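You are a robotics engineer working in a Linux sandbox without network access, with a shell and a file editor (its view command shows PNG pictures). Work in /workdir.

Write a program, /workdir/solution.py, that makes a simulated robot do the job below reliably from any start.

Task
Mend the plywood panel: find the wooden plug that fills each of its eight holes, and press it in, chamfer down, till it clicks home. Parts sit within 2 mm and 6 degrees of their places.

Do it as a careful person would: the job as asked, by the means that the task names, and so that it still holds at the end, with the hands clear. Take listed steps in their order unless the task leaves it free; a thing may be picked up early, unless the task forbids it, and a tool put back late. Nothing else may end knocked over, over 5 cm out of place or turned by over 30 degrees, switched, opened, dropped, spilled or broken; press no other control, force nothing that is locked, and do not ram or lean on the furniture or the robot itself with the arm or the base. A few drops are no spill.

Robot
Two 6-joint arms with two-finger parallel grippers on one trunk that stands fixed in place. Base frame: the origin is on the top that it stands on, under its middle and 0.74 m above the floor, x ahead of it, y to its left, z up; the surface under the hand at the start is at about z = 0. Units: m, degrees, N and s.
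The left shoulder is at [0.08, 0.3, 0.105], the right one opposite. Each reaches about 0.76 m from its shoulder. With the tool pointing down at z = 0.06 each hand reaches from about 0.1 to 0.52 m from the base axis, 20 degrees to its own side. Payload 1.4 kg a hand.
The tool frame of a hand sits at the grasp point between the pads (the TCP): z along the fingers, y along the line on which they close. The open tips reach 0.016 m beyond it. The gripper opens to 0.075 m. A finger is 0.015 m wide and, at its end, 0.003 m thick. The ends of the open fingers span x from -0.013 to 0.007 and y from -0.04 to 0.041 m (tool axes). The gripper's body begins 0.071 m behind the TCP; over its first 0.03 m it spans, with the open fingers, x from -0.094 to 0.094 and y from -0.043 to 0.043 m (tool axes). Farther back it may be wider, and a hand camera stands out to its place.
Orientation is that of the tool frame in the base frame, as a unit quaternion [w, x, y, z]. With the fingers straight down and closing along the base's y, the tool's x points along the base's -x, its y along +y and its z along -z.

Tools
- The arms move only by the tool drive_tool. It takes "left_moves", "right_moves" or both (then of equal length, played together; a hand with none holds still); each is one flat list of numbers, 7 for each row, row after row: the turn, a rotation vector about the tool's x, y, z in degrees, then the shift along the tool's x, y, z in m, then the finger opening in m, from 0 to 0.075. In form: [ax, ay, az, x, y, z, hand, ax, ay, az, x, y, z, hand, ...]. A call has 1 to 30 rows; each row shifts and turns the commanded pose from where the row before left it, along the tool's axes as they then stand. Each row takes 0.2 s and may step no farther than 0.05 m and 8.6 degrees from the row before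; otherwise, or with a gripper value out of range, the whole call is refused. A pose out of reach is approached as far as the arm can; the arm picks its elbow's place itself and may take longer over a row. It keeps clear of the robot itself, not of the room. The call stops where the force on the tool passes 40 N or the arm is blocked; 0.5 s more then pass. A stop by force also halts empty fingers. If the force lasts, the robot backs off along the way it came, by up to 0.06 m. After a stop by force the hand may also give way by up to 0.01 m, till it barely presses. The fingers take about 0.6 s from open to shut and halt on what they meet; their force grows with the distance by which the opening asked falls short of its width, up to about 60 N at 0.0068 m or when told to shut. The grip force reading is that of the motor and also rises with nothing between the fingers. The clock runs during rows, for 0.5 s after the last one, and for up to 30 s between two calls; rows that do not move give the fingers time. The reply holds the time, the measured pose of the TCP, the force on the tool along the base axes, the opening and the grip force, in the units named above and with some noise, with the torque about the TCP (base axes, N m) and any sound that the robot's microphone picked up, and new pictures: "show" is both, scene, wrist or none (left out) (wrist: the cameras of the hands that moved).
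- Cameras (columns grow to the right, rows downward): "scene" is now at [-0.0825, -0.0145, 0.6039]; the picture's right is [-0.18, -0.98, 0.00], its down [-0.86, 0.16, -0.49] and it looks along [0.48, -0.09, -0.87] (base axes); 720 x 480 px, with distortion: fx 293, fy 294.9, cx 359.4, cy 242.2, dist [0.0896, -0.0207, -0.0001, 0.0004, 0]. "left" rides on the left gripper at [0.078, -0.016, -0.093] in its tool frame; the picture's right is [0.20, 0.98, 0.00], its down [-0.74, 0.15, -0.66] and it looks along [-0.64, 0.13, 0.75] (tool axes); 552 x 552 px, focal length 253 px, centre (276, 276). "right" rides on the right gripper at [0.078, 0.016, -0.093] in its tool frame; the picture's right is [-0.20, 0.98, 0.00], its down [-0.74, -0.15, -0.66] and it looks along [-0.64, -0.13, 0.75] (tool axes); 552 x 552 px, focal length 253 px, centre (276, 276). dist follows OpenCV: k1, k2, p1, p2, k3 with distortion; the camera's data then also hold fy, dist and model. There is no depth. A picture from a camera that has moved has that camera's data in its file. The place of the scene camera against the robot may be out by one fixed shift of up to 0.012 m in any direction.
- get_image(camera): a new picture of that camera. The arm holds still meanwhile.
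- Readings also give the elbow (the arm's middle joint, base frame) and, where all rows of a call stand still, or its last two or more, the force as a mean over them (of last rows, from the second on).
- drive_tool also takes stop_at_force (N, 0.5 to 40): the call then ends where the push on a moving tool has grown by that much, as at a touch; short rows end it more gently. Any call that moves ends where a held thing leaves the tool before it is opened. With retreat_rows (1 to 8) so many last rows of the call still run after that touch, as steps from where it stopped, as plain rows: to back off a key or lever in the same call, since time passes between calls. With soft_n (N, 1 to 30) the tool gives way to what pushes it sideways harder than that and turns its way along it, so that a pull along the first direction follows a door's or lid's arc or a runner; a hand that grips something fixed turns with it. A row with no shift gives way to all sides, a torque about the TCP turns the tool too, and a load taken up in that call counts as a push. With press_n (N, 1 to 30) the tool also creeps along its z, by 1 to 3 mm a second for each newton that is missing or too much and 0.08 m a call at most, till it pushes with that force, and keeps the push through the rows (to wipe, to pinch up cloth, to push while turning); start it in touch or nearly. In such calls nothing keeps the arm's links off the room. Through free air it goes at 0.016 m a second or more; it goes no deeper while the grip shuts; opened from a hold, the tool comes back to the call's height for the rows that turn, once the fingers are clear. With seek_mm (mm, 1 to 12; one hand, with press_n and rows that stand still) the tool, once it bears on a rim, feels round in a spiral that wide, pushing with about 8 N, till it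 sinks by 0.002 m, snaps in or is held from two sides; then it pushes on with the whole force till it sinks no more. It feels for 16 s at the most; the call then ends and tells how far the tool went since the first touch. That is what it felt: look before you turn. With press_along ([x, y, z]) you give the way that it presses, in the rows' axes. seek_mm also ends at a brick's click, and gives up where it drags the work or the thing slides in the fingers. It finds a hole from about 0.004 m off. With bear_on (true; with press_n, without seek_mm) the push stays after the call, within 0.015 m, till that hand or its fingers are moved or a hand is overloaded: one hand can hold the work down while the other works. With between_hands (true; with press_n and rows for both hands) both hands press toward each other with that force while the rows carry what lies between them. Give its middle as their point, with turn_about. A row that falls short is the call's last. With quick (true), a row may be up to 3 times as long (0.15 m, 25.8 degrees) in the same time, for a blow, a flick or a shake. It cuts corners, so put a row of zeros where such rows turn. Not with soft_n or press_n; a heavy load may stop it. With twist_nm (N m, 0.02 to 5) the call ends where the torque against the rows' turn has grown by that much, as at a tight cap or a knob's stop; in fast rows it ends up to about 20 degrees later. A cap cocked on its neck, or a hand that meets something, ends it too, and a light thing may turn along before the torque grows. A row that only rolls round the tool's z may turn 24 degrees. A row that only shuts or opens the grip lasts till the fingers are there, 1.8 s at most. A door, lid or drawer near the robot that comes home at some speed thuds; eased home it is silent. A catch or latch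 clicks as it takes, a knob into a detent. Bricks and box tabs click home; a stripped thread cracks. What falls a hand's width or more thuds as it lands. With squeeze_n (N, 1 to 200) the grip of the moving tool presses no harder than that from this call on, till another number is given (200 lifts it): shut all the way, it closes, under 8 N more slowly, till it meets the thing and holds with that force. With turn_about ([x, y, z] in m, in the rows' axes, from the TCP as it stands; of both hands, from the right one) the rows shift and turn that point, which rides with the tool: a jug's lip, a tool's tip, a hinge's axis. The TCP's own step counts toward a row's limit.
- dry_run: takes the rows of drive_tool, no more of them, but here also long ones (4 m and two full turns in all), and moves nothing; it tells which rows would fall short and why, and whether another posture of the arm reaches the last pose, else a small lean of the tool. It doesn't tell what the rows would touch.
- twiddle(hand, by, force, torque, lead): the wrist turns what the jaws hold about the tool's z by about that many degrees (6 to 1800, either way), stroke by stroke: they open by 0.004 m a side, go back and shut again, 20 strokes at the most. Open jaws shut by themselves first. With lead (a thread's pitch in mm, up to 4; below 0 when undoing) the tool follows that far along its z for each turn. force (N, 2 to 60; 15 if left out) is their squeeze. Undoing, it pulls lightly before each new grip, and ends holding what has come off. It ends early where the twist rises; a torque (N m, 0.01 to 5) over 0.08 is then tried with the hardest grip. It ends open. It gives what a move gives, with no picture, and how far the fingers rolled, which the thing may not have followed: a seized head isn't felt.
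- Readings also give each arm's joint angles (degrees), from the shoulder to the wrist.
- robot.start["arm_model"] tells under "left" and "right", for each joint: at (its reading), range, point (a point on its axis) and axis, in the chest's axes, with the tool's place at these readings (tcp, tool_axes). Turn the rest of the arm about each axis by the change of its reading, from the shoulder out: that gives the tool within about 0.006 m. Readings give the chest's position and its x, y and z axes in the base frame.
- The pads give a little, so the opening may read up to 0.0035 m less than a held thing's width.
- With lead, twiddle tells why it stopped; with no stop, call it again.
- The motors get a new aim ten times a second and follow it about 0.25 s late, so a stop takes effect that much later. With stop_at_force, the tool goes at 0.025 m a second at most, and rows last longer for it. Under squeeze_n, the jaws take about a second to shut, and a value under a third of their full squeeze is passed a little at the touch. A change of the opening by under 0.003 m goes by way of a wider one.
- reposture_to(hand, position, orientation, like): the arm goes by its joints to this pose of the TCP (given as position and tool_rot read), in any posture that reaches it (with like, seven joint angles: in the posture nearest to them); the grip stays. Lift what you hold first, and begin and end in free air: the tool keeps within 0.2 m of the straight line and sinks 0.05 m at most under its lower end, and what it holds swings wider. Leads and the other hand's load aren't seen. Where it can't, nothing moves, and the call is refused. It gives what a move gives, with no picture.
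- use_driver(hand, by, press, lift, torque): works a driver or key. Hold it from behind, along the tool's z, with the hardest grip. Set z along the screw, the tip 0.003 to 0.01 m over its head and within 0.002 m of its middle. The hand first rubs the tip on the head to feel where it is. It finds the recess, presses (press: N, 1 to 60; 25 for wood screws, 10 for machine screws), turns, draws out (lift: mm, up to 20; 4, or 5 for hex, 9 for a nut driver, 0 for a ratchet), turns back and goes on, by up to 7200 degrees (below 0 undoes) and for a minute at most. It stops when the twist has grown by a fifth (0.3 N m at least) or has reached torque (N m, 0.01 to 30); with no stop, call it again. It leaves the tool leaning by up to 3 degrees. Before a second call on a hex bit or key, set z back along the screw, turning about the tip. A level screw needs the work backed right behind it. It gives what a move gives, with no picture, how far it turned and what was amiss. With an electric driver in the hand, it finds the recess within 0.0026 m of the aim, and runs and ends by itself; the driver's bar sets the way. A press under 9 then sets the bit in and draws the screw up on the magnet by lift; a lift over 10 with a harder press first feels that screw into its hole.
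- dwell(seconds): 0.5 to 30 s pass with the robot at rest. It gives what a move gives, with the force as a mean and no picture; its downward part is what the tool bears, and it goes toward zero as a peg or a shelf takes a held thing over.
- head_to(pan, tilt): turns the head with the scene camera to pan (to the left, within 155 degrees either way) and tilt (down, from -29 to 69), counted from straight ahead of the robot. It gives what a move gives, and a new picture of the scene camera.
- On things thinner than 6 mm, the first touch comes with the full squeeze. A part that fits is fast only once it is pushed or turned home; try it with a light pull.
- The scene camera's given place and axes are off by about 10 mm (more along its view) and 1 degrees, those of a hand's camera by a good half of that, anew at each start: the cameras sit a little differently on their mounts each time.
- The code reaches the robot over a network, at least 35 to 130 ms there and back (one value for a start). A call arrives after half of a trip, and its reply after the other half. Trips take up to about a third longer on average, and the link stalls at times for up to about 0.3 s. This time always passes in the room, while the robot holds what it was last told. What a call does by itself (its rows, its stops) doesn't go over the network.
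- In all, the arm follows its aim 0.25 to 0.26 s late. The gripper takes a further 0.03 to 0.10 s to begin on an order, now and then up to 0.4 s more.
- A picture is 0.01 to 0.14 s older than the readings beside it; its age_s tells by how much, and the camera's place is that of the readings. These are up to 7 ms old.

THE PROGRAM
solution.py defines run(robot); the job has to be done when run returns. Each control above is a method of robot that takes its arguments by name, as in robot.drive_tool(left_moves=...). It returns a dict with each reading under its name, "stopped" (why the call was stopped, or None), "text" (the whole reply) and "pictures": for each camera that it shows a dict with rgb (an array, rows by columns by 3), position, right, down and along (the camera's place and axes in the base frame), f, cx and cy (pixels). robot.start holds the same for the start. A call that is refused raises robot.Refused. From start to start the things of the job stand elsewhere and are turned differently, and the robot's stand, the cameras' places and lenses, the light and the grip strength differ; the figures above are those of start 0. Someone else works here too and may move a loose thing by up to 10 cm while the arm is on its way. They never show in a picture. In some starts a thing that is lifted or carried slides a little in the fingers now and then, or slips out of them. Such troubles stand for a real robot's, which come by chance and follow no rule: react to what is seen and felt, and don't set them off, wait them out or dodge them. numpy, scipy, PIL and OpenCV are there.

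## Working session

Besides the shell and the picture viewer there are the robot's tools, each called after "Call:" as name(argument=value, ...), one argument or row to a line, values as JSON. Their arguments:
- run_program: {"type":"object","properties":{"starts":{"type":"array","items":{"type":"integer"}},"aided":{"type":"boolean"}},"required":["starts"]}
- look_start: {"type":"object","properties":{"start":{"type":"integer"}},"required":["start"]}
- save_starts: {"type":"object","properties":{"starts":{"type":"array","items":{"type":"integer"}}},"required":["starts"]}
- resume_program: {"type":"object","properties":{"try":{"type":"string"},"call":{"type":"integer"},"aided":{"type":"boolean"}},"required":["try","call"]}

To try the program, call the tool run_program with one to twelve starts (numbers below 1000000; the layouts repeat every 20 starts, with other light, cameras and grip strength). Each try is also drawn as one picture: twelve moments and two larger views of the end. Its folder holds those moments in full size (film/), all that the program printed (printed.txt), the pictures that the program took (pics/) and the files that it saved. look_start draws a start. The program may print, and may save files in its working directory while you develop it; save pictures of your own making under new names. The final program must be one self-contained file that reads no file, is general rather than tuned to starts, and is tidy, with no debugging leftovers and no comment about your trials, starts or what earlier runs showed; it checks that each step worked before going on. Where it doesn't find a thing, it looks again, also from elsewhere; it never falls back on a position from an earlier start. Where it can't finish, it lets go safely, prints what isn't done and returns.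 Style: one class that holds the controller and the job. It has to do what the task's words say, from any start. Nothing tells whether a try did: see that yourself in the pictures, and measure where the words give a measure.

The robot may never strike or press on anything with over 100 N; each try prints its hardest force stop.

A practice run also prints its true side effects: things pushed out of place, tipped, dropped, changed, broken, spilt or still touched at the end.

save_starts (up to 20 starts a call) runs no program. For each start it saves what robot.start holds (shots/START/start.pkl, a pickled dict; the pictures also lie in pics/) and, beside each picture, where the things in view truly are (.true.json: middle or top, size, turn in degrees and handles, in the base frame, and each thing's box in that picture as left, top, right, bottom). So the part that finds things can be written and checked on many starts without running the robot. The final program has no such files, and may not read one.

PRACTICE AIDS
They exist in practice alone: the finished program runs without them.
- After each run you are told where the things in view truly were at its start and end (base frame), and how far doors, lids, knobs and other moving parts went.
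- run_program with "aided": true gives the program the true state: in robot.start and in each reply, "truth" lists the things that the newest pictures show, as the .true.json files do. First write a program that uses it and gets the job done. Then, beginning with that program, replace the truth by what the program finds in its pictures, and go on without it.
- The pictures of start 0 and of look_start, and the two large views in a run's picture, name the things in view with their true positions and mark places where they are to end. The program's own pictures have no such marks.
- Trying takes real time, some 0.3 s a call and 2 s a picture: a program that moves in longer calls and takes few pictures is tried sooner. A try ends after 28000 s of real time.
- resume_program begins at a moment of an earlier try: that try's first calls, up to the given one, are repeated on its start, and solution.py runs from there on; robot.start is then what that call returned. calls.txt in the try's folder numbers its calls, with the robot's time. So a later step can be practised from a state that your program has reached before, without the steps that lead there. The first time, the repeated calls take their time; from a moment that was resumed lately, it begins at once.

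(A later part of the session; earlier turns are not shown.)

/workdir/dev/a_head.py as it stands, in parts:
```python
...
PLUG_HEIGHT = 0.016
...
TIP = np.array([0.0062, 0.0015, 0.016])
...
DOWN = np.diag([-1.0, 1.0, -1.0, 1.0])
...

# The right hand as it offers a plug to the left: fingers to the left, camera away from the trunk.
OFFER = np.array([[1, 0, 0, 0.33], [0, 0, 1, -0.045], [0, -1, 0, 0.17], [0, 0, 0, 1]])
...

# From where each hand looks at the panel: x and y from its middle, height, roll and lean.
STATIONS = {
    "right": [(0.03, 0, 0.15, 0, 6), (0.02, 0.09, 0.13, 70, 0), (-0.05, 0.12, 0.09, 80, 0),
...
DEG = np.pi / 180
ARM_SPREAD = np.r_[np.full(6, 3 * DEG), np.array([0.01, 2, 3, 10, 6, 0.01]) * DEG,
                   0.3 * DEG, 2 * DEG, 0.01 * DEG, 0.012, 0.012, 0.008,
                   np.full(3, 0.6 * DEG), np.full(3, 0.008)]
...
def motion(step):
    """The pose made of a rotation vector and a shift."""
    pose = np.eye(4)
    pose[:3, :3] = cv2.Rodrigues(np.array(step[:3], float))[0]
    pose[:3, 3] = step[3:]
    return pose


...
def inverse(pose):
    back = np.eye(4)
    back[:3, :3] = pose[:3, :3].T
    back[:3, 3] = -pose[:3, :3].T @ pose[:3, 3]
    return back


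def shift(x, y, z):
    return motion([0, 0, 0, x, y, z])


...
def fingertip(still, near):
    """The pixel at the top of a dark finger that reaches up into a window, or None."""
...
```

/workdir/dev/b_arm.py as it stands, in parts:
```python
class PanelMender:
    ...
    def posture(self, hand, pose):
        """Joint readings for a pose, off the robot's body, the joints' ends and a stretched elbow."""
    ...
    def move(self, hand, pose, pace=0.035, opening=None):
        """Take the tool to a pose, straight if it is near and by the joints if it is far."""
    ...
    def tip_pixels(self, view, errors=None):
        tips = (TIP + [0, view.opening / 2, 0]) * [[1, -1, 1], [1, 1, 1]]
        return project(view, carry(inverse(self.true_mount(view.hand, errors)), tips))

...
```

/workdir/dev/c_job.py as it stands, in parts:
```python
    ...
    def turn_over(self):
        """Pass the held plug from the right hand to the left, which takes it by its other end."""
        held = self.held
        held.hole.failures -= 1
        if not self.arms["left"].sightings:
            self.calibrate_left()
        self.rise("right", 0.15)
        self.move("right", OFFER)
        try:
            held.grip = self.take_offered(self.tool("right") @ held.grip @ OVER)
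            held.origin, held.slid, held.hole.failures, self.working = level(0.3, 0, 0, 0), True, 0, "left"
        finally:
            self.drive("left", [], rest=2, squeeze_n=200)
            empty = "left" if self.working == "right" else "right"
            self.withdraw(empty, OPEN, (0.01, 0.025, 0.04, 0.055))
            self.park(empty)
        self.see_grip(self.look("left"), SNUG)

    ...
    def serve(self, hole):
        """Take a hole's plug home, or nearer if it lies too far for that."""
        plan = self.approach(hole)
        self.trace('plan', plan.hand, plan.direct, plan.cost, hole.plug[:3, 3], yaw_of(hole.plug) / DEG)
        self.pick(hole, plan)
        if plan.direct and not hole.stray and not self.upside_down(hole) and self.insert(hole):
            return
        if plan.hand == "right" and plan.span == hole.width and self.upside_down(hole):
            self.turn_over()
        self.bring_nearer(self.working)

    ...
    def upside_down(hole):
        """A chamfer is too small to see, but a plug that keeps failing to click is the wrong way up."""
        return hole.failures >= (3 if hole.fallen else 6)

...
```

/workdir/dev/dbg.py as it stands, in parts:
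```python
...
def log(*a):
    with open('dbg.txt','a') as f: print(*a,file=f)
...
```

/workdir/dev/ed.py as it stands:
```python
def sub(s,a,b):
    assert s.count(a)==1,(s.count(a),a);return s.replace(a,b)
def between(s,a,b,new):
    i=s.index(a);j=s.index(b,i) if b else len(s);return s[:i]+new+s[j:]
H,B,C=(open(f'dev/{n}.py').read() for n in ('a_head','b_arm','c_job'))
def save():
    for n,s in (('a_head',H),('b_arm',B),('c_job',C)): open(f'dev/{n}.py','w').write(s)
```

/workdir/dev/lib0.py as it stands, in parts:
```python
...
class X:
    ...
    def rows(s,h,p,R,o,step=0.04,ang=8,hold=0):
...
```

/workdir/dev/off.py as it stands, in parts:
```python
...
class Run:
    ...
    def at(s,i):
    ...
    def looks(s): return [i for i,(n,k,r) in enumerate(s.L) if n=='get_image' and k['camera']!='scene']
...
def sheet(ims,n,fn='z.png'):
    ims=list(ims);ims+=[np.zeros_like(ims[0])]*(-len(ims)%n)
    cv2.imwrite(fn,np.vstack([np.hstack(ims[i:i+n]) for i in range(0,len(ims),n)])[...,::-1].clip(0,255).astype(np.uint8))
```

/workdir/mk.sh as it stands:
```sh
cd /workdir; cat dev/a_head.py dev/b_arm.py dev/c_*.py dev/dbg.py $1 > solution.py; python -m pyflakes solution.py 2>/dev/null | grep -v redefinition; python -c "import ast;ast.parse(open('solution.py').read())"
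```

View /workdir/z.png

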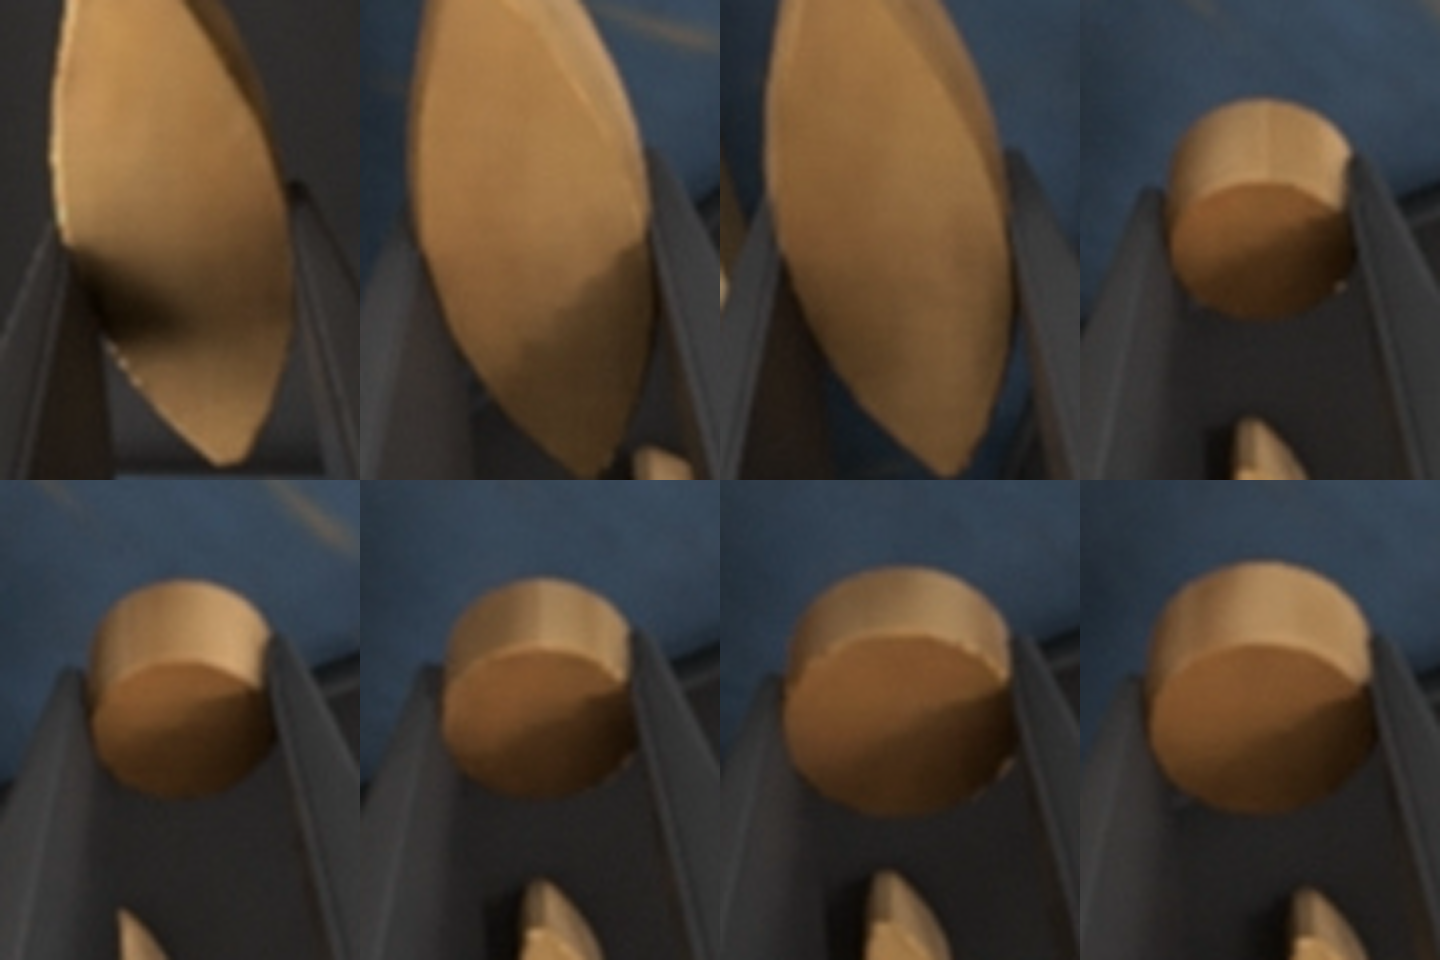

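```bash
cd /workdir; cat > /tmp/p2.py <<'E'
exec(open('dev/ed.py').read())
H=between(H,"# The right hand as it offers","\n# From where each hand",'''# Where the right hand offers a plug to the left, with the plug's lower end to the left.
OFFER = np.array([[-1, 0, 0, 0.33], [0, 0, -1, -0.036], [0, -1, 0, 0.17], [0, 0, 0, 1]])
OVER = np.array([[1, 0, 0, 0], [0, -1, 0, 0], [0, 0, -1, -PLUG_HEIGHT], [0, 0, 0, 1]])
''')
C=sub(C,'self.move("right", OFFER)','self.move("right", OFFER @ inverse(held.grip))')
save()
E
python /tmp/p2.py; cat > dev/t47.py <<'E'
exec(open('dev/off.py').read())
for name in ['028_start39','028_start37','026_start35','026_start36','026_start38','026_start42','029_start40']:
    R=Run(name); m,_=R.at(len(R.L)-3)
    grip=shift(0,0,TIP[2]-0.004)@DOWN;plug=OFFER@OVER
    print(name[-2:],[m.posture('right',OFFER@inverse(motion([0,p*DEG,0,0,0,0.009])@DOWN)) is not None for p in (-25,-15,0,15,25)],[m.posture('left',plug@inverse(grip)@shift(0,0,-b)) is not None for b in (0.1,0.08,0)])
E
python dev/t47.py; sh mk.sh
```

```text
39 [True, True, True, False, False] [True, True, True]
37 [True, True, True, False, False] [True, True, True]
35 [True, True, True, False, False] [True, True, True]
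36 [True, True, True, False, False] [True, True, True]
38 [True, True, True, False, False] [True, True, True]
42 [True, True, True, False, False] [True, True, True]
40 [True, True, True, False, False] [True, True, True]
```

```bash
cd /workdir; cat > /tmp/p3.py <<'E'
exec(open('dev/ed.py').read())
C=sub(C,'''        if plan.hand == "right" and plan.span == hole.width and self.upside_down(hole):
            self.turn_over()
''','''        offerable = plan.hand == "right" and self.posture("right", OFFER @ inverse(self.held.grip)) is not None
        if offerable and plan.span == hole.width and self.upside_down(hole):
            self.turn_over()
''')
save()
E
python /tmp/p3.py; sh mk.sh
```

```text
(no output)
```

Call:
run_program(
  starts=[100,101,102,103,104,105,106,107,108,109],
)

```text
start 100: the program ran to its end; ended at 830 s after 505 calls; force stops 0; side effects: none; picture: runs/030_start100/film.png
truly, at the start (base frame, m): plywood panel middle [0.353, -0.269, 0.012], turned -91.0 degrees; small boat plug middle [0.374, 0.083, 0.012], turned -125.0 degrees; tiny round plug middle [0.404, 0.167, 0.012], turned -111.0 degrees; large oval plug middle [0.327, 0.176, 0.012], turned -103.0 degrees; small oval plug middle [0.367, -0.696, 0.012], turned -126.0 degrees; large round plug middle [0.469, 0.134, 0.012], turned -111.0 degrees; large boat plug middle [0.291, -0.652, 0.012], turned -79.0 degrees; small round plug middle [0.298, 0.085, 0.012], turned -111.0 degrees; plug tray middle [0.383, 0.111, 0.006], turned -111.0 degrees; sound board middle [0.666, 0.054, 0.036], turned -90.0 degrees; plug tray middle [0.363, -0.654, 0.006], turned -91.0 degrees; sound board middle [0.67, 0.051, 0.012], turned -89.0 degrees
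truly, at the end (base frame, m): plywood panel middle [0.353, -0.269, 0.012], turned -91.0 degrees; medium round plug middle [0.305, -0.11, 0.025], turned -19.0 degrees; small boat plug middle [0.284, -0.215, 0.025], turned -91.0 degrees; tiny round plug middle [0.314, -0.309, 0.025], turned -147.0 degrees; large oval plug middle [0.286, -0.425, 0.025], turned 88.0 degrees; small oval plug middle [0.423, -0.12, 0.025], turned 89.0 degrees; large round plug middle [0.394, -0.203, 0.025], turned -73.0 degrees; large boat plug middle [0.414, -0.326, 0.025], turned -92.0 degrees; small round plug middle [0.383, -0.419, 0.025], turned -121.0 degrees; plug tray middle [0.363, -0.654, 0.006], turned -91.0 degrees; plug tray middle [0.383, 0.111, 0.006], turned -111.0 degrees

start 101: the program ran to its end; ended at 1062 s after 660 calls; force stops 0; side effects: none; picture: runs/030_start101/film.png
truly, at the start (base frame, m): plywood panel middle [0.364, -0.284, 0.012], turned -95.0 degrees; medium round plug middle [0.345, -0.627, 0.012], turned -96.0 degrees; small boat plug middle [0.213, 0.048, 0.012], turned -108.0 degrees; tiny round plug middle [0.218, 0.138, 0.012], turned -94.0 degrees; large oval plug middle [0.141, 0.123, 0.012], turned -86.0 degrees; small oval plug middle [0.339, -0.724, 0.012], turned -131.0 degrees; large round plug middle [0.289, 0.125, 0.012], turned -94.0 degrees; large boat plug middle [0.267, -0.674, 0.012], turned -84.0 degrees; small round plug middle [0.14, 0.028, 0.012], turned -94.0 degrees; plug tray middle [0.214, 0.078, 0.006], turned -94.0 degrees; sound board middle [0.666, 0.054, 0.036], turned -90.0 degrees; sound board middle [0.67, 0.051, 0.012], turned -89.0 degrees; plug tray middle [0.339, -0.682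, 0.006], turned -96.0 degrees
truly, at the end (base frame, m): plywood panel middle [0.363, -0.285, 0.012], turned -95.0 degrees; medium round plug middle [0.325, -0.123, 0.025], turned 36.0 degrees; small boat plug middle [0.297, -0.227, 0.025], turned -95.0 degrees; tiny round plug middle [0.322, -0.322, 0.025], turned 92.0 degrees; large oval plug middle [0.286, -0.437, 0.025], turned 85.0 degrees; small oval plug middle [0.441, -0.141, 0.026], turned -96.0 degrees; large round plug middle [0.408, -0.221, 0.025], turned -95.0 degrees; large boat plug middle [0.421, -0.346, 0.026], turned -95.0 degrees; small round plug middle [0.384, -0.436, 0.025], turned 99.0 degrees; plug tray middle [0.339, -0.682, 0.006], turned -96.0 degrees; plug tray middle [0.214, 0.078, 0.006], turned -94.0 degrees
Trouble: a plug slipped out of the fingers
Trouble: the fingers missed a plug
Trouble: a place is out of the right hand's reach
Trouble: a place is out of the right hand's reach
Trouble: a place is out of the right hand's reach
Trouble: a place is out of the right hand's reach

start 102: the program ran to its end; ended at 736 s after 420 calls; force stops 0; side effects: none; picture: runs/030_start102/film.png
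truly, at the start (base frame, m): plywood panel middle [0.33, -0.271, 0.012], turned -95.0 degrees; medium round plug middle [0.31, -0.62, 0.012], turned -107.0 degrees; small boat plug middle [0.311, 0.076, 0.012], turned -101.0 degrees; tiny round plug middle [0.304, 0.166, 0.012], turned -87.0 degrees; large oval plug middle [0.23, 0.143, 0.012], turned -79.0 degrees; small oval plug middle [0.286, -0.714, 0.012], turned -142.0 degrees; large round plug middle [0.377, 0.161, 0.012], turned -87.0 degrees; large boat plug middle [0.225, -0.651, 0.012], turned -95.0 degrees; small round plug middle [0.24, 0.048, 0.012], turned -87.0 degrees; plug tray middle [0.307, 0.106, 0.006], turned -87.0 degrees; sound board middle [0.666, 0.054, 0.036], turned -90.0 degrees; sound board middle [0.67, 0.051, 0.012], turned -89.0 degrees; plug tray middle [0.294, -0.673, 0.006], turned -107.0 degrees
truly, at the end (base frame, m): plywood panel middle [0.33, -0.272, 0.012], turned -95.0 degrees; medium round plug middle [0.29, -0.11, 0.025], turned -30.0 degrees; small boat plug middle [0.263, -0.214, 0.025], turned 85.0 degrees; tiny round plug middle [0.289, -0.309, 0.025], turned -125.0 degrees; large oval plug middle [0.254, -0.424, 0.025], turned 85.0 degrees; small oval plug middle [0.407, -0.127, 0.025], turned -94.0 degrees; large round plug middle [0.374, -0.208, 0.026], turned -102.0 degrees; large boat plug middle [0.387, -0.332, 0.025], turned -95.0 degrees; small round plug middle [0.351, -0.423, 0.025], turned 175.0 degrees; plug tray middle [0.294, -0.673, 0.006], turned -107.0 degrees; plug tray middle [0.307, 0.106, 0.006], turned -87.0 degrees

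start 103: the program ran to its end; ended at 8991 s after 4279 calls; force stops 0; side effects: none; picture: runs/030_start103/film.png
truly, at the start (base frame, m): plywood panel middle [0.294, -0.266, 0.012], turned -90.0 degrees; medium round plug middle [0.436, -0.604, 0.012], turned -96.0 degrees; small boat plug middle [0.349, 0.083, 0.012], turned -110.0 degrees; tiny round plug middle [0.356, 0.173, 0.012], turned -96.0 degrees; large oval plug middle [0.279, 0.161, 0.012], turned -88.0 degrees; small oval plug middle [0.431, -0.701, 0.012], turned -131.0 degrees; large round plug middle [0.427, 0.158, 0.012], turned -96.0 degrees; large boat plug middle [0.359, -0.651, 0.012], turned -84.0 degrees; small round plug middle [0.275, 0.066, 0.012], turned -96.0 degrees; plug tray middle [0.35, 0.113, 0.006], turned -96.0 degrees; sound board middle [0.666, 0.054, 0.036], turned -90.0 degrees; sound board middle [0.67, 0.051, 0.012], turned -89.0 degrees; plug tray middle [0.43, -0.659, 0.006], turned -96.0 degrees
truly, at the end (base frame, m): plywood panel middle [0.294, -0.266, 0.012], turned -90.0 degrees; medium round plug middle [0.436, -0.604, 0.012], turned -96.0 degrees; small boat plug middle [0.349, 0.083, 0.012], turned -110.0 degrees; tiny round plug middle [0.356, 0.173, 0.012], turned -96.0 degrees; large oval plug middle [0.279, 0.161, 0.012], turned -88.0 degrees; small oval plug middle [0.431, -0.701, 0.012], turned -131.0 degrees; large round plug middle [0.427, 0.158, 0.012], turned -96.0 degrees; large boat plug middle [0.359, -0.651, 0.012], turned -84.0 degrees; small round plug middle [0.275, 0.066, 0.012], turned -96.0 degrees; plug tray middle [0.43, -0.659, 0.006], turned -96.0 degrees; plug tray middle [0.35, 0.113, 0.006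], turned -96.0 degrees
t be calibrated
Trouble: the left arm could not be calibrated
Trouble: the left arm could not be calibrated
Trouble: the left arm could not be calibrated
Trouble: the left arm could not be calibrated
Trouble: the left arm could not be calibrated
Trouble: the left arm could not be calibrated
Trouble: the left arm could not be calibrated
Trouble: the left arm could not be calibrated
Trouble: the left arm could not be calibrated
Trouble: the left arm could not be calibrated
Trouble: the left arm could not be calibrated
Trouble: the left arm could not be calibrated
Trouble: the left arm could not be calibrated
Trouble: the left arm could not be calibrated
Trouble: the left arm could not be calibrated
Trouble: the left arm could not be calibrated
Trouble: the left arm could not be calibrated
Trouble: the left arm could not be calibrated
Trouble: the left arm could not be calibrated
Trouble: the left arm could not be calibrated
Trouble: the left arm could not be calibrated
Trouble: the left arm could not be calibrated
Trouble: the left arm could not be calibrated
Trouble: the left arm could not be calibrated
Trouble: the left arm could not be calibrated
Trouble: the left arm could not be calibrated
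Trouble: the left arm could not be calibrated
Trouble: the left arm could not be calibrated
Trouble: the left arm could not be calibrated
Trouble: the left arm could not be calibrated
Trouble: the left arm could not be calibrated
Trouble: the left arm could not be calibrated
Trouble: the left arm could not be calibrated
Trouble: the left arm could not be calibrated
Trouble: the left arm could not be calibrated
Trouble: the left arm could not be calibrated
Trouble: the left arm could not be calibrated
Trouble: the left arm could not be calibrated
Trouble: the left arm could not be calibrated
Trouble: the left arm could not be calibrated
Trouble: the left arm could not be calibrated
Trouble: the left arm could not be calibrated
Trouble: the left arm could not be calibrated
Trouble: the left arm could not be calibrated
Not done: the boat hole of 58 by 18 mm has no plug home.
Not done: the round hole of 30 by 30 mm has no plug home.
Not done: the round hole of 20 by 20 mm has no plug home.
Not done: the round hole of 40 by 40 mm has no plug home.
Not done: the round hole of 25 by 25 mm has no plug home.
Not done: the boat hole of 82 by 28 mm has no plug home.
Not done: the oval hole of 46 by 20 mm has no plug home.
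Not done: the oval hole of 62 by 30 mm has no plug home.

start 104: the program ran to its end; ended at 665 s after 396 calls; force stops 0; side effects: none; picture: runs/030_start104/film.png
truly, at the start (base frame, m): plywood panel middle [0.354, -0.268, 0.012], turned -92.0 degrees; small boat plug middle [0.243, 0.075, 0.012], turned -104.0 degrees; tiny round plug middle [0.241, 0.165, 0.012], turned -90.0 degrees; large oval plug middle [0.166, 0.145, 0.012], turned -82.0 degrees; small oval plug middle [0.394, -0.68, 0.012], turned -131.0 degrees; large round plug middle [0.313, 0.157, 0.012], turned -90.0 degrees; large boat plug middle [0.322, -0.63, 0.012], turned -84.0 degrees; small round plug middle [0.171, 0.05, 0.012], turned -90.0 degrees; plug tray middle [0.241, 0.105, 0.006], turned -90.0 degrees; plug tray middle [0.394, -0.638, 0.006], turned -96.0 degrees; sound board middle [0.666, 0.054, 0.036], turned -90.0 degrees; sound board middle [0.67, 0.051, 0.012], turned -89.0 degrees
truly, at the end (base frame, m): plywood panel middle [0.354, -0.268, 0.012], turned -92.0 degrees; medium round plug middle [0.307, -0.109, 0.025], turned 33.0 degrees; small boat plug middle [0.285, -0.214, 0.025], turned -92.0 degrees; tiny round plug middle [0.315, -0.308, 0.025], turned -124.0 degrees; large oval plug middle [0.286, -0.424, 0.025], turned 88.0 degrees; small oval plug middle [0.425, -0.12, 0.025], turned 89.0 degrees; large round plug middle [0.395, -0.202, 0.025], turned -96.0 degrees; large boat plug middle [0.415, -0.326, 0.025], turned -92.0 degrees; small round plug middle [0.383, -0.418, 0.025], turned 166.0 degrees; plug tray middle [0.394, -0.638, 0.006], turned -96.0 degrees; plug tray middle [0.241, 0.105, 0.006], turned -90.0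 degrees

start 105: the program ran to its end; ended at 702 s after 418 calls; force stops 0; side effects: none; picture: runs/030_start105/film.png
truly, at the start (base frame, m): plywood panel middle [0.285, -0.272, 0.012], turned -93.0 degrees; small boat plug middle [0.395, 0.05, 0.012], turned -103.0 degrees; tiny round plug middle [0.391, 0.14, 0.012], turned -89.0 degrees; large oval plug middle [0.317, 0.118, 0.012], turned -81.0 degrees; small oval plug middle [0.36, -0.686, 0.012], turned -137.0 degrees; large round plug middle [0.463, 0.133, 0.012], turned -89.0 degrees; large boat plug middle [0.294, -0.629, 0.012], turned -90.0 degrees; small round plug middle [0.324, 0.023, 0.012], turned -89.0 degrees; plug tray middle [0.392, 0.08, 0.006], turned -89.0 degrees; plug tray middle [0.364, -0.644, 0.006], turned -102.0 degrees; sound board middle [0.666, 0.054, 0.036], turned -90.0 degrees; sound board middle [0.67, 0.051, 0.012], turned -89.0 degrees
truly, at the end (base frame, m): plywood panel middle [0.285, -0.272, 0.012], turned -93.0 degrees; medium round plug middle [0.242, -0.111, 0.025], turned 36.0 degrees; small boat plug middle [0.217, -0.216, 0.025], turned 86.0 degrees; tiny round plug middle [0.245, -0.31, 0.025], turned -116.0 degrees; large oval plug middle [0.212, -0.426, 0.026], turned -93.0 degrees; small oval plug middle [0.359, -0.125, 0.025], turned 87.0 degrees; large round plug middle [0.328, -0.207, 0.025], turned -28.0 degrees; large boat plug middle [0.344, -0.331, 0.025], turned -93.0 degrees; small round plug middle [0.31, -0.422, 0.025], turned -173.0 degrees; plug tray middle [0.364, -0.644, 0.006], turned -102.0 degrees; plug tray middle [0.392, 0.08, 0.006], turned -89.0 degrees

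start 106: the program ran to its end; ended at 746 s after 445 calls; force stops 0; side effects: none; picture: runs/030_start106/film.png
truly, at the start (base frame, m): plywood panel middle [0.344, -0.272, 0.012], turned -85.0 degrees; medium round plug middle [0.358, -0.619, 0.012], turned -92.0 degrees; small boat plug middle [0.224, 0.076, 0.012], turned -102.0 degrees; tiny round plug middle [0.218, 0.166, 0.012], turned -88.0 degrees; large oval plug middle [0.144, 0.144, 0.012], turned -80.0 degrees; small oval plug middle [0.359, -0.716, 0.012], turned -127.0 degrees; large round plug middle [0.291, 0.161, 0.012], turned -88.0 degrees; large boat plug middle [0.283, -0.671, 0.012], turned -80.0 degrees; small round plug middle [0.153, 0.049, 0.012], turned -88.0 degrees; plug tray middle [0.221, 0.106, 0.006], turned -88.0 degrees; sound board middle [0.666, 0.054, 0.036], turned -90.0 degrees; sound board middle [0.67, 0.051, 0.012], turned -89.0 degrees; plug tray middle [0.355, -0.674, 0.006], turned -92.0 degrees
truly, at the end (base frame, m): plywood panel middle [0.344, -0.272, 0.012], turned -85.0 degrees; medium round plug middle [0.278, -0.119, 0.025], turned 49.0 degrees; small boat plug middle [0.269, -0.226, 0.025], turned -86.0 degrees; tiny round plug middle [0.31, -0.316, 0.025], turned -113.0 degrees; large oval plug middle [0.294, -0.435, 0.025], turned -85.0 degrees; small oval plug middle [0.397, -0.116, 0.025], turned -85.0 degrees; large round plug middle [0.377, -0.201, 0.026], turned -115.0 degrees; large boat plug middle [0.411, -0.322, 0.025], turned -85.0 degrees; small round plug middle [0.39, -0.417, 0.025], turned 171.0 degrees; plug tray middle [0.355, -0.674, 0.006], turned -92.0 degrees; plug tray middle [0.221, 0.106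, 0.006], turned -88.0 degrees

start 107: the program ran to its end; ended at 718 s after 425 calls; force stops 0; side effects: none; picture: runs/030_start107/film.png
truly, at the start (base frame, m): plywood panel middle [0.364, -0.282, 0.012], turned -92.0 degrees; medium round plug middle [0.355, -0.623, 0.012], turned -113.0 degrees; small boat plug middle [0.262, 0.09, 0.012], turned -105.0 degrees; tiny round plug middle [0.262, 0.18, 0.012], turned -91.0 degrees; large oval plug middle [0.186, 0.161, 0.012], turned -83.0 degrees; small oval plug middle [0.323, -0.715, 0.012], turned -148.0 degrees; large round plug middle [0.334, 0.171, 0.012], turned -91.0 degrees; large boat plug middle [0.268, -0.646, 0.012], turned -101.0 degrees; small round plug middle [0.19, 0.066, 0.012], turned -91.0 degrees; plug tray middle [0.261, 0.12, 0.006], turned -91.0 degrees; sound board middle [0.666, 0.054, 0.036], turned -90.0 degrees; sound board middle [0.67, 0.051, 0.012], turned -89.0 degrees; plug tray middle [0.334, -0.674, 0.006], turned -113.0 degrees
truly, at the end (base frame, m): plywood panel middle [0.364, -0.282, 0.012], turned -92.0 degrees; medium round plug middle [0.319, -0.122, 0.025], turned 2.0 degrees; small boat plug middle [0.295, -0.227, 0.025], turned 88.0 degrees; tiny round plug middle [0.324, -0.322, 0.025], turned -130.0 degrees; large oval plug middle [0.294, -0.438, 0.025], turned -93.0 degrees; small oval plug middle [0.436, -0.135, 0.025], turned 88.0 degrees; large round plug middle [0.406, -0.217, 0.025], turned -102.0 degrees; large boat plug middle [0.424, -0.341, 0.026], turned -93.0 degrees; small round plug middle [0.391, -0.433, 0.025], turned 165.0 degrees; plug tray middle [0.334, -0.674, 0.006], turned -113.0 degrees;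 plug tray middle [0.261, 0.12, 0.006], turned -91.0 degrees

start 108: the program ran to its end; ended at 761 s after 471 calls; force stops 0; side effects: none; picture: runs/030_start108/film.png
truly, at the start (base frame, m): plywood panel middle [0.284, -0.286, 0.012], turned -88.0 degrees; medium round plug middle [0.386, -0.608, 0.012], turned -77.0 degrees; small boat plug middle [0.285, 0.086, 0.012], turned -120.0 degrees; tiny round plug middle [0.308, 0.173, 0.012], turned -106.0 degrees; large oval plug middle [0.23, 0.175, 0.012], turned -98.0 degrees; small oval plug middle [0.413, -0.702, 0.012], turned -112.0 degrees; large round plug middle [0.375, 0.145, 0.012], turned -106.0 degrees; large boat plug middle [0.328, -0.678, 0.012], turned -65.0 degrees; small round plug middle [0.209, 0.082, 0.012], turned -106.0 degrees; plug tray middle [0.291, 0.115, 0.006], turned -106.0 degrees; sound board middle [0.666, 0.054, 0.036], turned -90.0 degrees; sound board middle [0.67, 0.051, 0.012], turned -89.0 degrees; plug tray middle [0.399, -0.662, 0.006], turned -77.0 degrees
truly, at the end (base frame, m): plywood panel middle [0.284, -0.286, 0.012], turned -88.0 degrees; medium round plug middle [0.227, -0.13, 0.025], turned 59.0 degrees; small boat plug middle [0.212, -0.237, 0.025], turned 92.0 degrees; tiny round plug middle [0.248, -0.329, 0.025], turned -140.0 degrees; large oval plug middle [0.226, -0.446, 0.025], turned 92.0 degrees; small oval plug middle [0.345, -0.134, 0.026], turned -88.0 degrees; large round plug middle [0.321, -0.218, 0.025], turned -111.0 degrees; large boat plug middle [0.348, -0.34, 0.025], turned -88.0 degrees; small round plug middle [0.322, -0.434, 0.025], turned 156.0 degrees; plug tray middle [0.398, -0.662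, 0.006], turned -77.0 degrees; plug tray middle [0.291, 0.115, 0.006], turned -106.0 degrees
Trouble: the fingers did not get down beside a plug

start 109: the program ran to its end; ended at 717 s after 452 calls; force stops 0; side effects: none; picture: runs/030_start109/film.png
truly, at the start (base frame, m): plywood panel middle [0.277, -0.294, 0.012], turned -92.0 degrees; medium round plug middle [0.393, -0.623, 0.012], turned -92.0 degrees; small boat plug middle [0.374, 0.082, 0.012], turned -116.0 degrees; tiny round plug middle [0.39, 0.17, 0.012], turned -102.0 degrees; large oval plug middle [0.312, 0.166, 0.012], turned -94.0 degrees; small oval plug middle [0.393, -0.721, 0.012], turned -127.0 degrees; large round plug middle [0.459, 0.148, 0.012], turned -102.0 degrees; large boat plug middle [0.318, -0.675, 0.012], turned -80.0 degrees; small round plug middle [0.298, 0.072, 0.012], turned -102.0 degrees; plug tray middle [0.378, 0.112, 0.006], turned -102.0 degrees; sound board middle [0.666, 0.054, 0.036], turned -90.0 degrees; sound board middle [0.67, 0.051, 0.012], turned -89.0 degrees; plug tray middle [0.39, -0.678, 0.006], turned -92.0 degrees
truly, at the end (base frame, m): plywood panel middle [0.277, -0.294, 0.012], turned -92.0 degrees; medium round plug middle [0.23, -0.134, 0.025], turned 92.0 degrees; small boat plug middle [0.207, -0.24, 0.025], turned 88.0 degrees; tiny round plug middle [0.237, -0.334, 0.025], turned -110.0 degrees; large oval plug middle [0.207, -0.45, 0.025], turned 88.0 degrees; small oval plug middle [0.348, -0.146, 0.025], turned -92.0 degrees; large round plug middle [0.318, -0.228, 0.025], turned -100.0 degrees; large boat plug middle [0.337, -0.352, 0.025], turned -92.0 degrees; small round plug middle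 [0.305, -0.444, 0.025], turned -153.0 degrees; plug tray middle [0.39, -0.678, 0.006], turned -92.0 degrees; plug tray middle [0.378, 0.112, 0.006], turned -102.0 degrees
```

```bash
cd /workdir; head -24 runs/030_start103/dbg.txt | cut -c1-250; grep -h "sighted" runs/030_start10[0-24-9]/dbg.txt | cut -c1-200; du -sh runs/030_start103; df -h . | tail -1
```

```text
20 32s sighted right [0.3, 0.3, 0.8, 0.3, 0.4, 1.1, 0.2, 0.5, 0.8, 0.4] [0.96, 0.92, 0.99, 0.93, 1.0, 0.96, 0.99, 0.96, 0.99, 0.96] 1.7
20 32s holes 10 [['b', 58.5, 18.3], ['r', 30.3, 30.3], ['r', 20.3, 20.3], ['r', 40.2, 40.2], ['r', 25.3, 25.3], ['b', 82.4, 28.3], ['o', 46.2, 20.5], ['o', 62.0, 30.3]]
21 32s watch [0.4073 0.152 ] 0
37 93s refind [-0.1 -0.1  0.1 -0.1 -0.1  0.2] 0.9983
53 127s refind [-0.1 -0.  -0.  -0.1  0.  -0.2] 0.9866
53 127s TROUBLE the left arm could not be calibrated
53 127s ===== boat hole of 58 by 18 mm 1
54 127s watch [0.4073 0.1521] 0
70 162s refind [-0.  -0.1 -0.   0.1 -0.  -0.1] 0.9915
86 195s refind [-0.1 -0.1  0.   0.   0.1 -0.2] 0.99
86 195s TROUBLE the left arm could not be calibrated
86 195s ===== boat hole of 58 by 18 mm 2
87 195s watch [0.4073 0.152 ] 0
103 230s refind [-0.1 -0.1 -0.   0.1 -0.2 -0.2] 0.99
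119 265s refind [-0.  -0.1 -0.1  0.1  0.5 -0.1] 0.9933
119 265s TROUBLE the left arm could not be calibrated
119 265s ===== boat hole of 58 by 18 mm 3
120 265s watch [0.4073 0.1521] 0
136 301s refind [-0.1 -0.1 -0.   0.1 -0.4 -0.1] 0.9899
152 337s refind [-0.  -0.1  0.  -0.5 -0.  -0.1] 0.9866
152 337s TROUBLE the left arm could not be calibrated
152 337s ===== boat hole of 58 by 18 mm 4
153 337s watch [0.4072 0.1521] 0
169 372s refind [ 0.1  0.  -0.1  0.3  0.2 -0.2] 0.9849
20 32s sighted right [0.3, 0.7, 0.3, 0.2, 0.6, 1.1, 0.2, 0.5, 0.8, 0.6] [0.99, 0.98, 1.0, 0.93, 1.0, 0.98, 1.0, 0.99, 1.0, 0.97] 1.4
34 83s sighted left [0.4, 0.3, 0.9, 0.6, 0.4, 0.6] [0.97, 0.98, 0.88, 1.0, 0.97, 0.98] 1.2
20 33s sighted right [0.4, 0.3, 0.4, 0.3, 0.8, 1.1, 0.2, 0.2, 0.8, 0.3] [0.97, 0.96, 0.99, 0.93, 1.0, 0.97, 0.98, 0.97, 0.99, 0.97] 1.2
34 87s sighted left [0.7, 0.2, 0.6, 0.7, 0.4, 0.5] [0.96, 0.96, 0.99, 1.0, 0.96, 0.96] 1.6
20 34s sighted right [0.4, 0.3, 0.5, 0.3, 0.3, 0.9, 0.4, 0.3, 0.7, 0.5] [1.0, 0.97, 0.99, 0.98, 1.0, 0.99, 1.0, 1.0, 1.0, 1.0] 1.3
34 88s sighted left [0.9, 0.1, 0.4, 0.4, 0.4, 0.1] [1.0, 1.0, 1.0, 1.0, 1.0, 1.0] 1.1
20 33s sighted right [0.3, 0.6, 0.5, 0.3, 0.6, 1.0, 0.4, 0.9, 0.6, 0.5] [1.0, 1.0, 1.0, 0.97, 1.0, 0.99, 1.0, 1.0, 1.0, 1.0] 0.9
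34 87s sighted left [0.6, 0.3, 0.9, 0.6, 0.5, 0.4] [0.99, 1.0, 0.89, 1.0, 0.91, 0.99] 1.3
20 34s sighted right [0.5, 0.6, 0.4, 0.5, 0.4, 1.1, 0.2, 0.6, 0.8, 0.4] [1.0, 0.96, 1.0, 0.97, 1.0, 0.98, 1.0, 1.0, 0.99, 0.99] 1.5
34 87s sighted left [0.4, 0.4, 0.5, 0.8, 0.5, 0.3] [0.99, 0.98, 0.85, 1.0, 0.89, 0.98] 1.2
20 31s sighted right [0.3, 0.7, 0.3, 0.4, 0.5, 1.0, 0.2, 0.7, 0.8, 0.5] [0.99, 0.95, 0.98, 0.94, 1.0, 0.97, 1.0, 0.98, 1.0, 0.97] 1.4
34 83s sighted left [0.9, 0.5, 0.6, 0.9, 0.3, 0.3] [0.97, 0.94, 0.99, 0.99, 0.98, 0.98] 1.5
20 34s sighted right [0.4, 0.4, 0.2, 0.3, 0.4, 0.9, 0.3, 0.4, 0.7, 0.3] [1.0, 1.0, 1.0, 1.0, 1.0, 1.0, 1.0, 1.0, 1.0, 0.99] 1.1
34 85s sighted left [0.8, 0.8, 0.7, 0.3, 0.5, 0.5] [1.0, 0.99, 1.0, 1.0, 1.0, 1.0] 0.7
20 32s sighted right [0.2, 0.1, 0.5, 0.7, 0.4, 0.5, 0.5, 0.4, 0.4, 0.2] [0.99, 0.97, 0.99, 0.95, 1.0, 0.99, 1.0, 0.99, 1.0, 0.98] 0.8
34 83s sighted left [1.2, 0.6, 0.4, 0.7, 0.6, 0.4] [0.97, 0.98, 0.97, 1.0, 0.96, 0.98] 1.8
18 29s sighted right [0.5, 0.3, 0.4, 0.5, 0.4, 0.4, 0.4, 0.2, 0.7] [1.0, 0.94, 0.99, 0.92, 1.0, 1.0, 0.98, 1.0, 0.98] 1.2
32 78s sighted left [0.6, 0.2, 0.6, 0.8, 0.6, 0.4] [0.98, 0.99, 0.99, 1.0, 1.0, 0.99] 1.0
1.1G	runs/030_start103
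/dev/vda        252G  5.4G   76G   7% /
```

```bash
cd /workdir; python - <<'E'
import pickle
L=pickle.load(open('runs/030_start103/log.pkl','rb'))[:130]
S={k:v for k,v in pickle.load(open('runs/030_start103/states.pkl','rb')).items() if k<130}
pickle.dump(L,open('runs/030_start103/log.pkl','wb'));pickle.dump(S,open('runs/030_start103/states.pkl','wb'))
E
ls runs/030_start103/pics | wc -l; (cd runs/030_start103/pics; ls | sort -n | tail -n +200 | xargs rm -f); cat dev/t43.py | head -40; cat > dev/t49.py <<'E'
exec(open('dev/off.py').read())
R=Run('030_start103');ims=[]
for c in [i for i in R.looks() if 21<i<37]:
    m,v=R.at(c);print(c,v.hand,len(m.arms['left'].sightings),m.arms['left'].tips)
    im=v.rgb.copy()
    for u in m.tip_pixels(v,0*ARM_SPREAD): cv2.circle(im,tuple(int(x) for x in u),3,(255,0,0),1)
    ims.append(cv2.resize(im,(440,440)))
sheet(ims[:6],3)
E
python dev/t49.py
```

```text
3896
__name__='x';exec(open('dev/t28.py').read())
for name in sys.argv[1:]:
    R=Run(name)
    for k in (0,1):
        m=Replay(R);m.k=k;m.trace=lambda *a:None;m.spot_panel(False);ok=m.sight_from('right')
        E=np.array([step_of(inverse(v.pose@v.fit.pose@inverse(v.fit.pose)@v.fit.pose)@m.panel) for v in m.arms['right'].sightings])
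        print(name,k,ok,len(m.holes),fmt(np.sqrt((E**2).mean(0)))[3:],np.round(np.degrees(np.sqrt((E**2).mean(0))[:3]),2))
24 left 0 None
26 left 1 None
28 left 2 None
30 left 3 None
32 left 4 None
34 left 5 None
```

View /workdir/z.png

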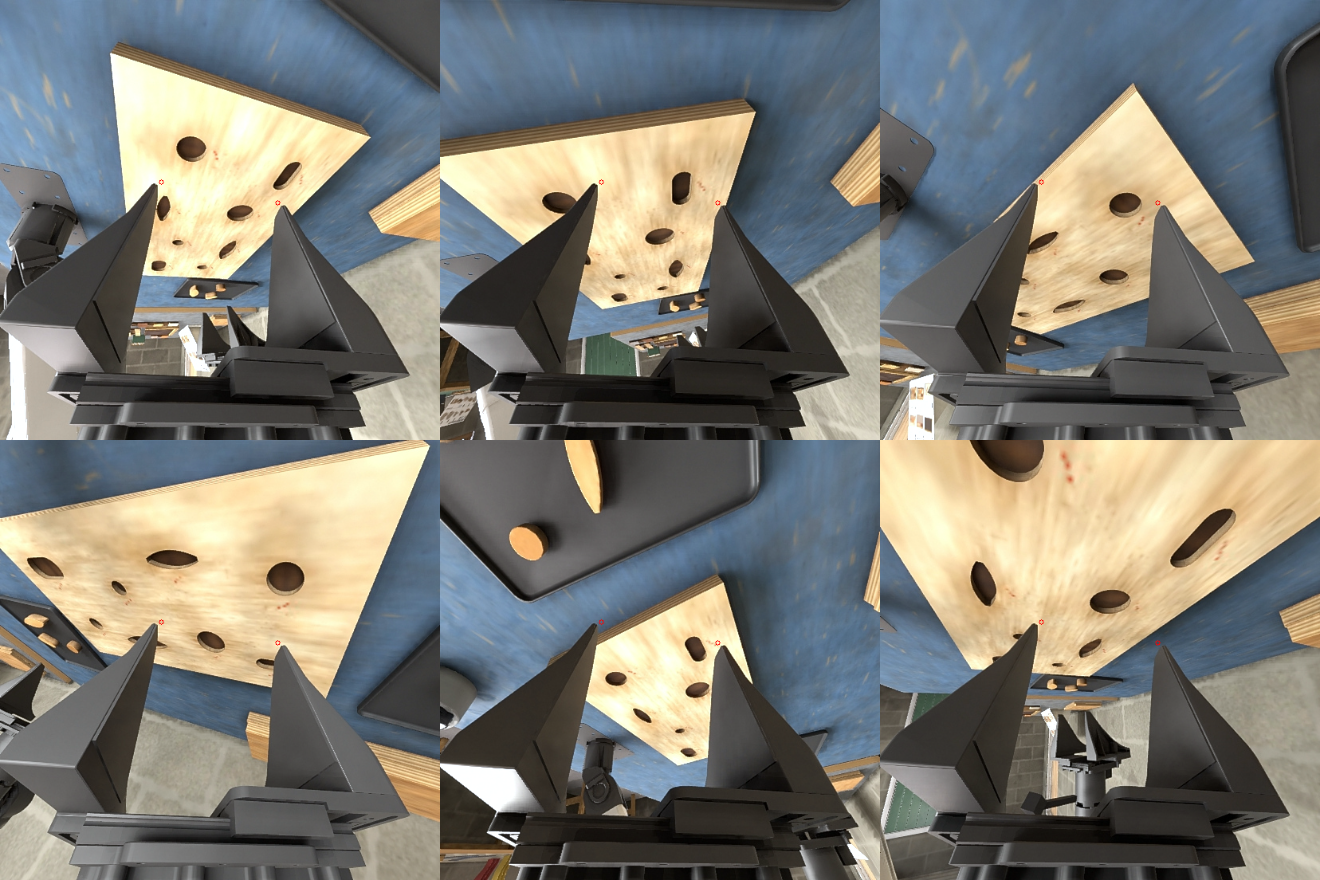

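```bash
cd /workdir; cat > dev/mktips.py <<'E'
exec(open('dev/off.py').read())
out=[]
for d in sorted(glob.glob('runs/0[23]*_start*')):
    name=d[5:]
    if name<'024' or name[:3] in('027',): continue
    try: R=Run(name)
    except Exception as e: print(name,e);continue
    for hand,n in (('right',10),('left',6)):
        cs=[i for i in R.looks() if R.L[i][1]['camera']==hand][:n]
        if len(cs)<n: continue
        vs=[R.at(c) for c in cs];m=vs[0][0]
        exp=m.tip_pixels(vs[0][1],0*ARM_SPREAD)
        out.append((name,hand,exp,[v.rgb[150:340,130:430].clip(0,255*1.6).astype(np.float16) for _,v in vs]))
pickle.dump(out,open('dev/tips.pkl','wb'));print(len(out))
E
python dev/mktips.py; cat > dev/t50.py <<'E'
exec(open('dev/off.py').read())
D=pickle.load(open('dev/tips.pkl','rb'));rows=[]
for name,hand,exp,ims in D:
    vs=[]
    for im in ims:
        f=np.zeros((552,552,3),np.float32);f[150:340,130:430]=im;vs.append(Record(rgb=f))
    res=[]
    for q in (80,100,60):
        still=np.percentile([v.rgb.max(2) for v in vs],q,axis=0).astype(np.float32)
        t=[]
        for e in exp:
            a=fingertip(still,e);a=None if a is None else fingertip(still,a);t.append(np.full(2,np.nan) if a is None else a-e)
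        res.append(np.ravel(t))
    rows.append(res)
    if np.isnan(res).any() or np.abs(np.array(res)-res[0]).max()>1.2 or abs(res[0][2]-res[0][0])>11: print(name,hand,*[np.round(r,1) for r in res])
r=np.array(rows)[:,0];print(np.nanstd(r,0),np.nanmax(np.abs(r),0),np.nanstd(r[:,2:]-r[:,:2],0),np.nanmean(r[:,2:]-r[:,:2],0))
E
python dev/t50.py
```

```text
54
024_start26 right [7.2 3.3 4.5 4.5] [7.3 3.3 4.6 4.5] [nan nan 4.5 4.5]
024_start26 left [ -0.3 -17.   14.4 -13.6] [ -0.3 -17.   14.5 -13.4] [ -0.3 -17.    nan   nan]
024_start27 left [-2.1  2.2  0.2  0.8] [-2.1  2.2  0.2  0.8] [-2.   2.2  nan  nan]
024_start30 right [11.6 -4.9 12.8 -6.4] [11.6 -4.9 12.8 -6.7] [ nan  nan 12.8 -6.4]
024_start30 left [-0.5 12.5 -6.9 11.1] [-0.5 12.5 -6.9 11.1] [-0.5 12.5  nan  nan]
024_start31 right [ 7.   8.5 -0.9  9.1] [ 6.9  8.5 -0.9  9.1] [nan nan nan nan]
024_start32 left [2.3 3.3 6.6 3.8] [2.2 3.3 6.6 3.5] [2.3 3.6 nan nan]
025_start31 right [ 7.   8.5 -0.9  9.1] [ 7.   8.5 -0.9  9.1] [ nan  nan -0.9  9.1]
025_start34 right [10.7  4.5 -2.6  7.2] [10.8  4.2 -2.7  7.5] [ nan  nan -2.6  7.2]
025_start34 left [ 9.2 -1.  -1.7 -3.9] [ 9.2 -1.  -1.8 -3.6] [ 9.3 -1.   nan  nan]
026_start35 left [16.1 17.6  4.7 13.1] [16.1 17.6  4.7 12.8] [ 16.   17.6  33.4 -12.4]
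026_start39 left [ 5.8 12.6  nan  nan] [ 5.9 12.6  0.6 10.6] [ 5.9 12.6  0.9 10.6]
026_start42 left [-7.1  9.  -7.1  8.8] [-7.   9.  -7.   8.8] [ -7.1   9.   21.2 -17.4]
028_start39 left [ 5.8 12.6  nan  nan] [ 5.9 12.6  0.6 10.6] [ 5.9 12.6  1.  10.6]
029_start40 left [ 0.8 -5.1  1.6 -5.6] [ 0.8 -5.1  1.7 -5.6] [ 0.7 -5.1  nan  nan]
030_start100 right [-23.1   2.1 -10.5   0.8] [-23.2   2.1 -10.5   0.8] [-23.1   2.1 -10.5   0.8]
030_start100 left [  0.3 -10.5  -2.7 -10.4] [  0.3 -10.7  -2.6 -10.4] [  0.4 -10.5   nan   nan]
030_start101 left [-6.7  7.7 -7.   6.3] [-6.7  7.7 -7.   6.3] [-6.8  7.7  nan  nan]
030_start102 right [10.4  5.1  4.7  6.4] [10.4  4.9  4.8  6.4] [10.4  5.1  nan  nan]
030_start103 right [ 4.4 20.   nan  nan] [ 4.5 20.   nan  nan] [ 4.3 20.   nan  nan]
030_start103 left [-9.6  0.7  6.5  2.5] [-9.6  0.7  6.5  2.3] [-9.6  1.   6.6  2.5]
030_start104 left [ -1.7  -1.3 -12.2  -2.9] [ -1.7  -1.3 -12.2  -2.9] [-1.8 -1.3  nan  nan]
030_start106 right [-0.  -1.3 13.4 -3.9] [-0.1 -1.3 13.4 -3.9] [-0.1 -1.3 13.4 -3.9]
030_start106 left [-7.3 -7.   6.8 -2.2] [-7.4 -7.   6.8 -2.2] [-7.4 -6.8  nan  nan]
030_start107 left [-2.4  2.5  4.2  3.3] [-2.5  2.5  4.1  3.3] [-2.4  2.5  nan  nan]
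030_start108 right [ 5.9  7.4 11.6  7.7] [ 5.9  7.4 11.6  7.7] [5.9 7.4 nan nan]
030_start108 left [  3.5   5.7 -11.3   4.5] [  3.5   5.5 -11.3   4.5] [  3.6   5.7 -11.2   4.5]
[8.4471 7.1108 7.7885 6.2876] [23.0944 19.9614 16.1018 14.4188] [7.6993 1.7625] [-0.0509 -0.0537]
```

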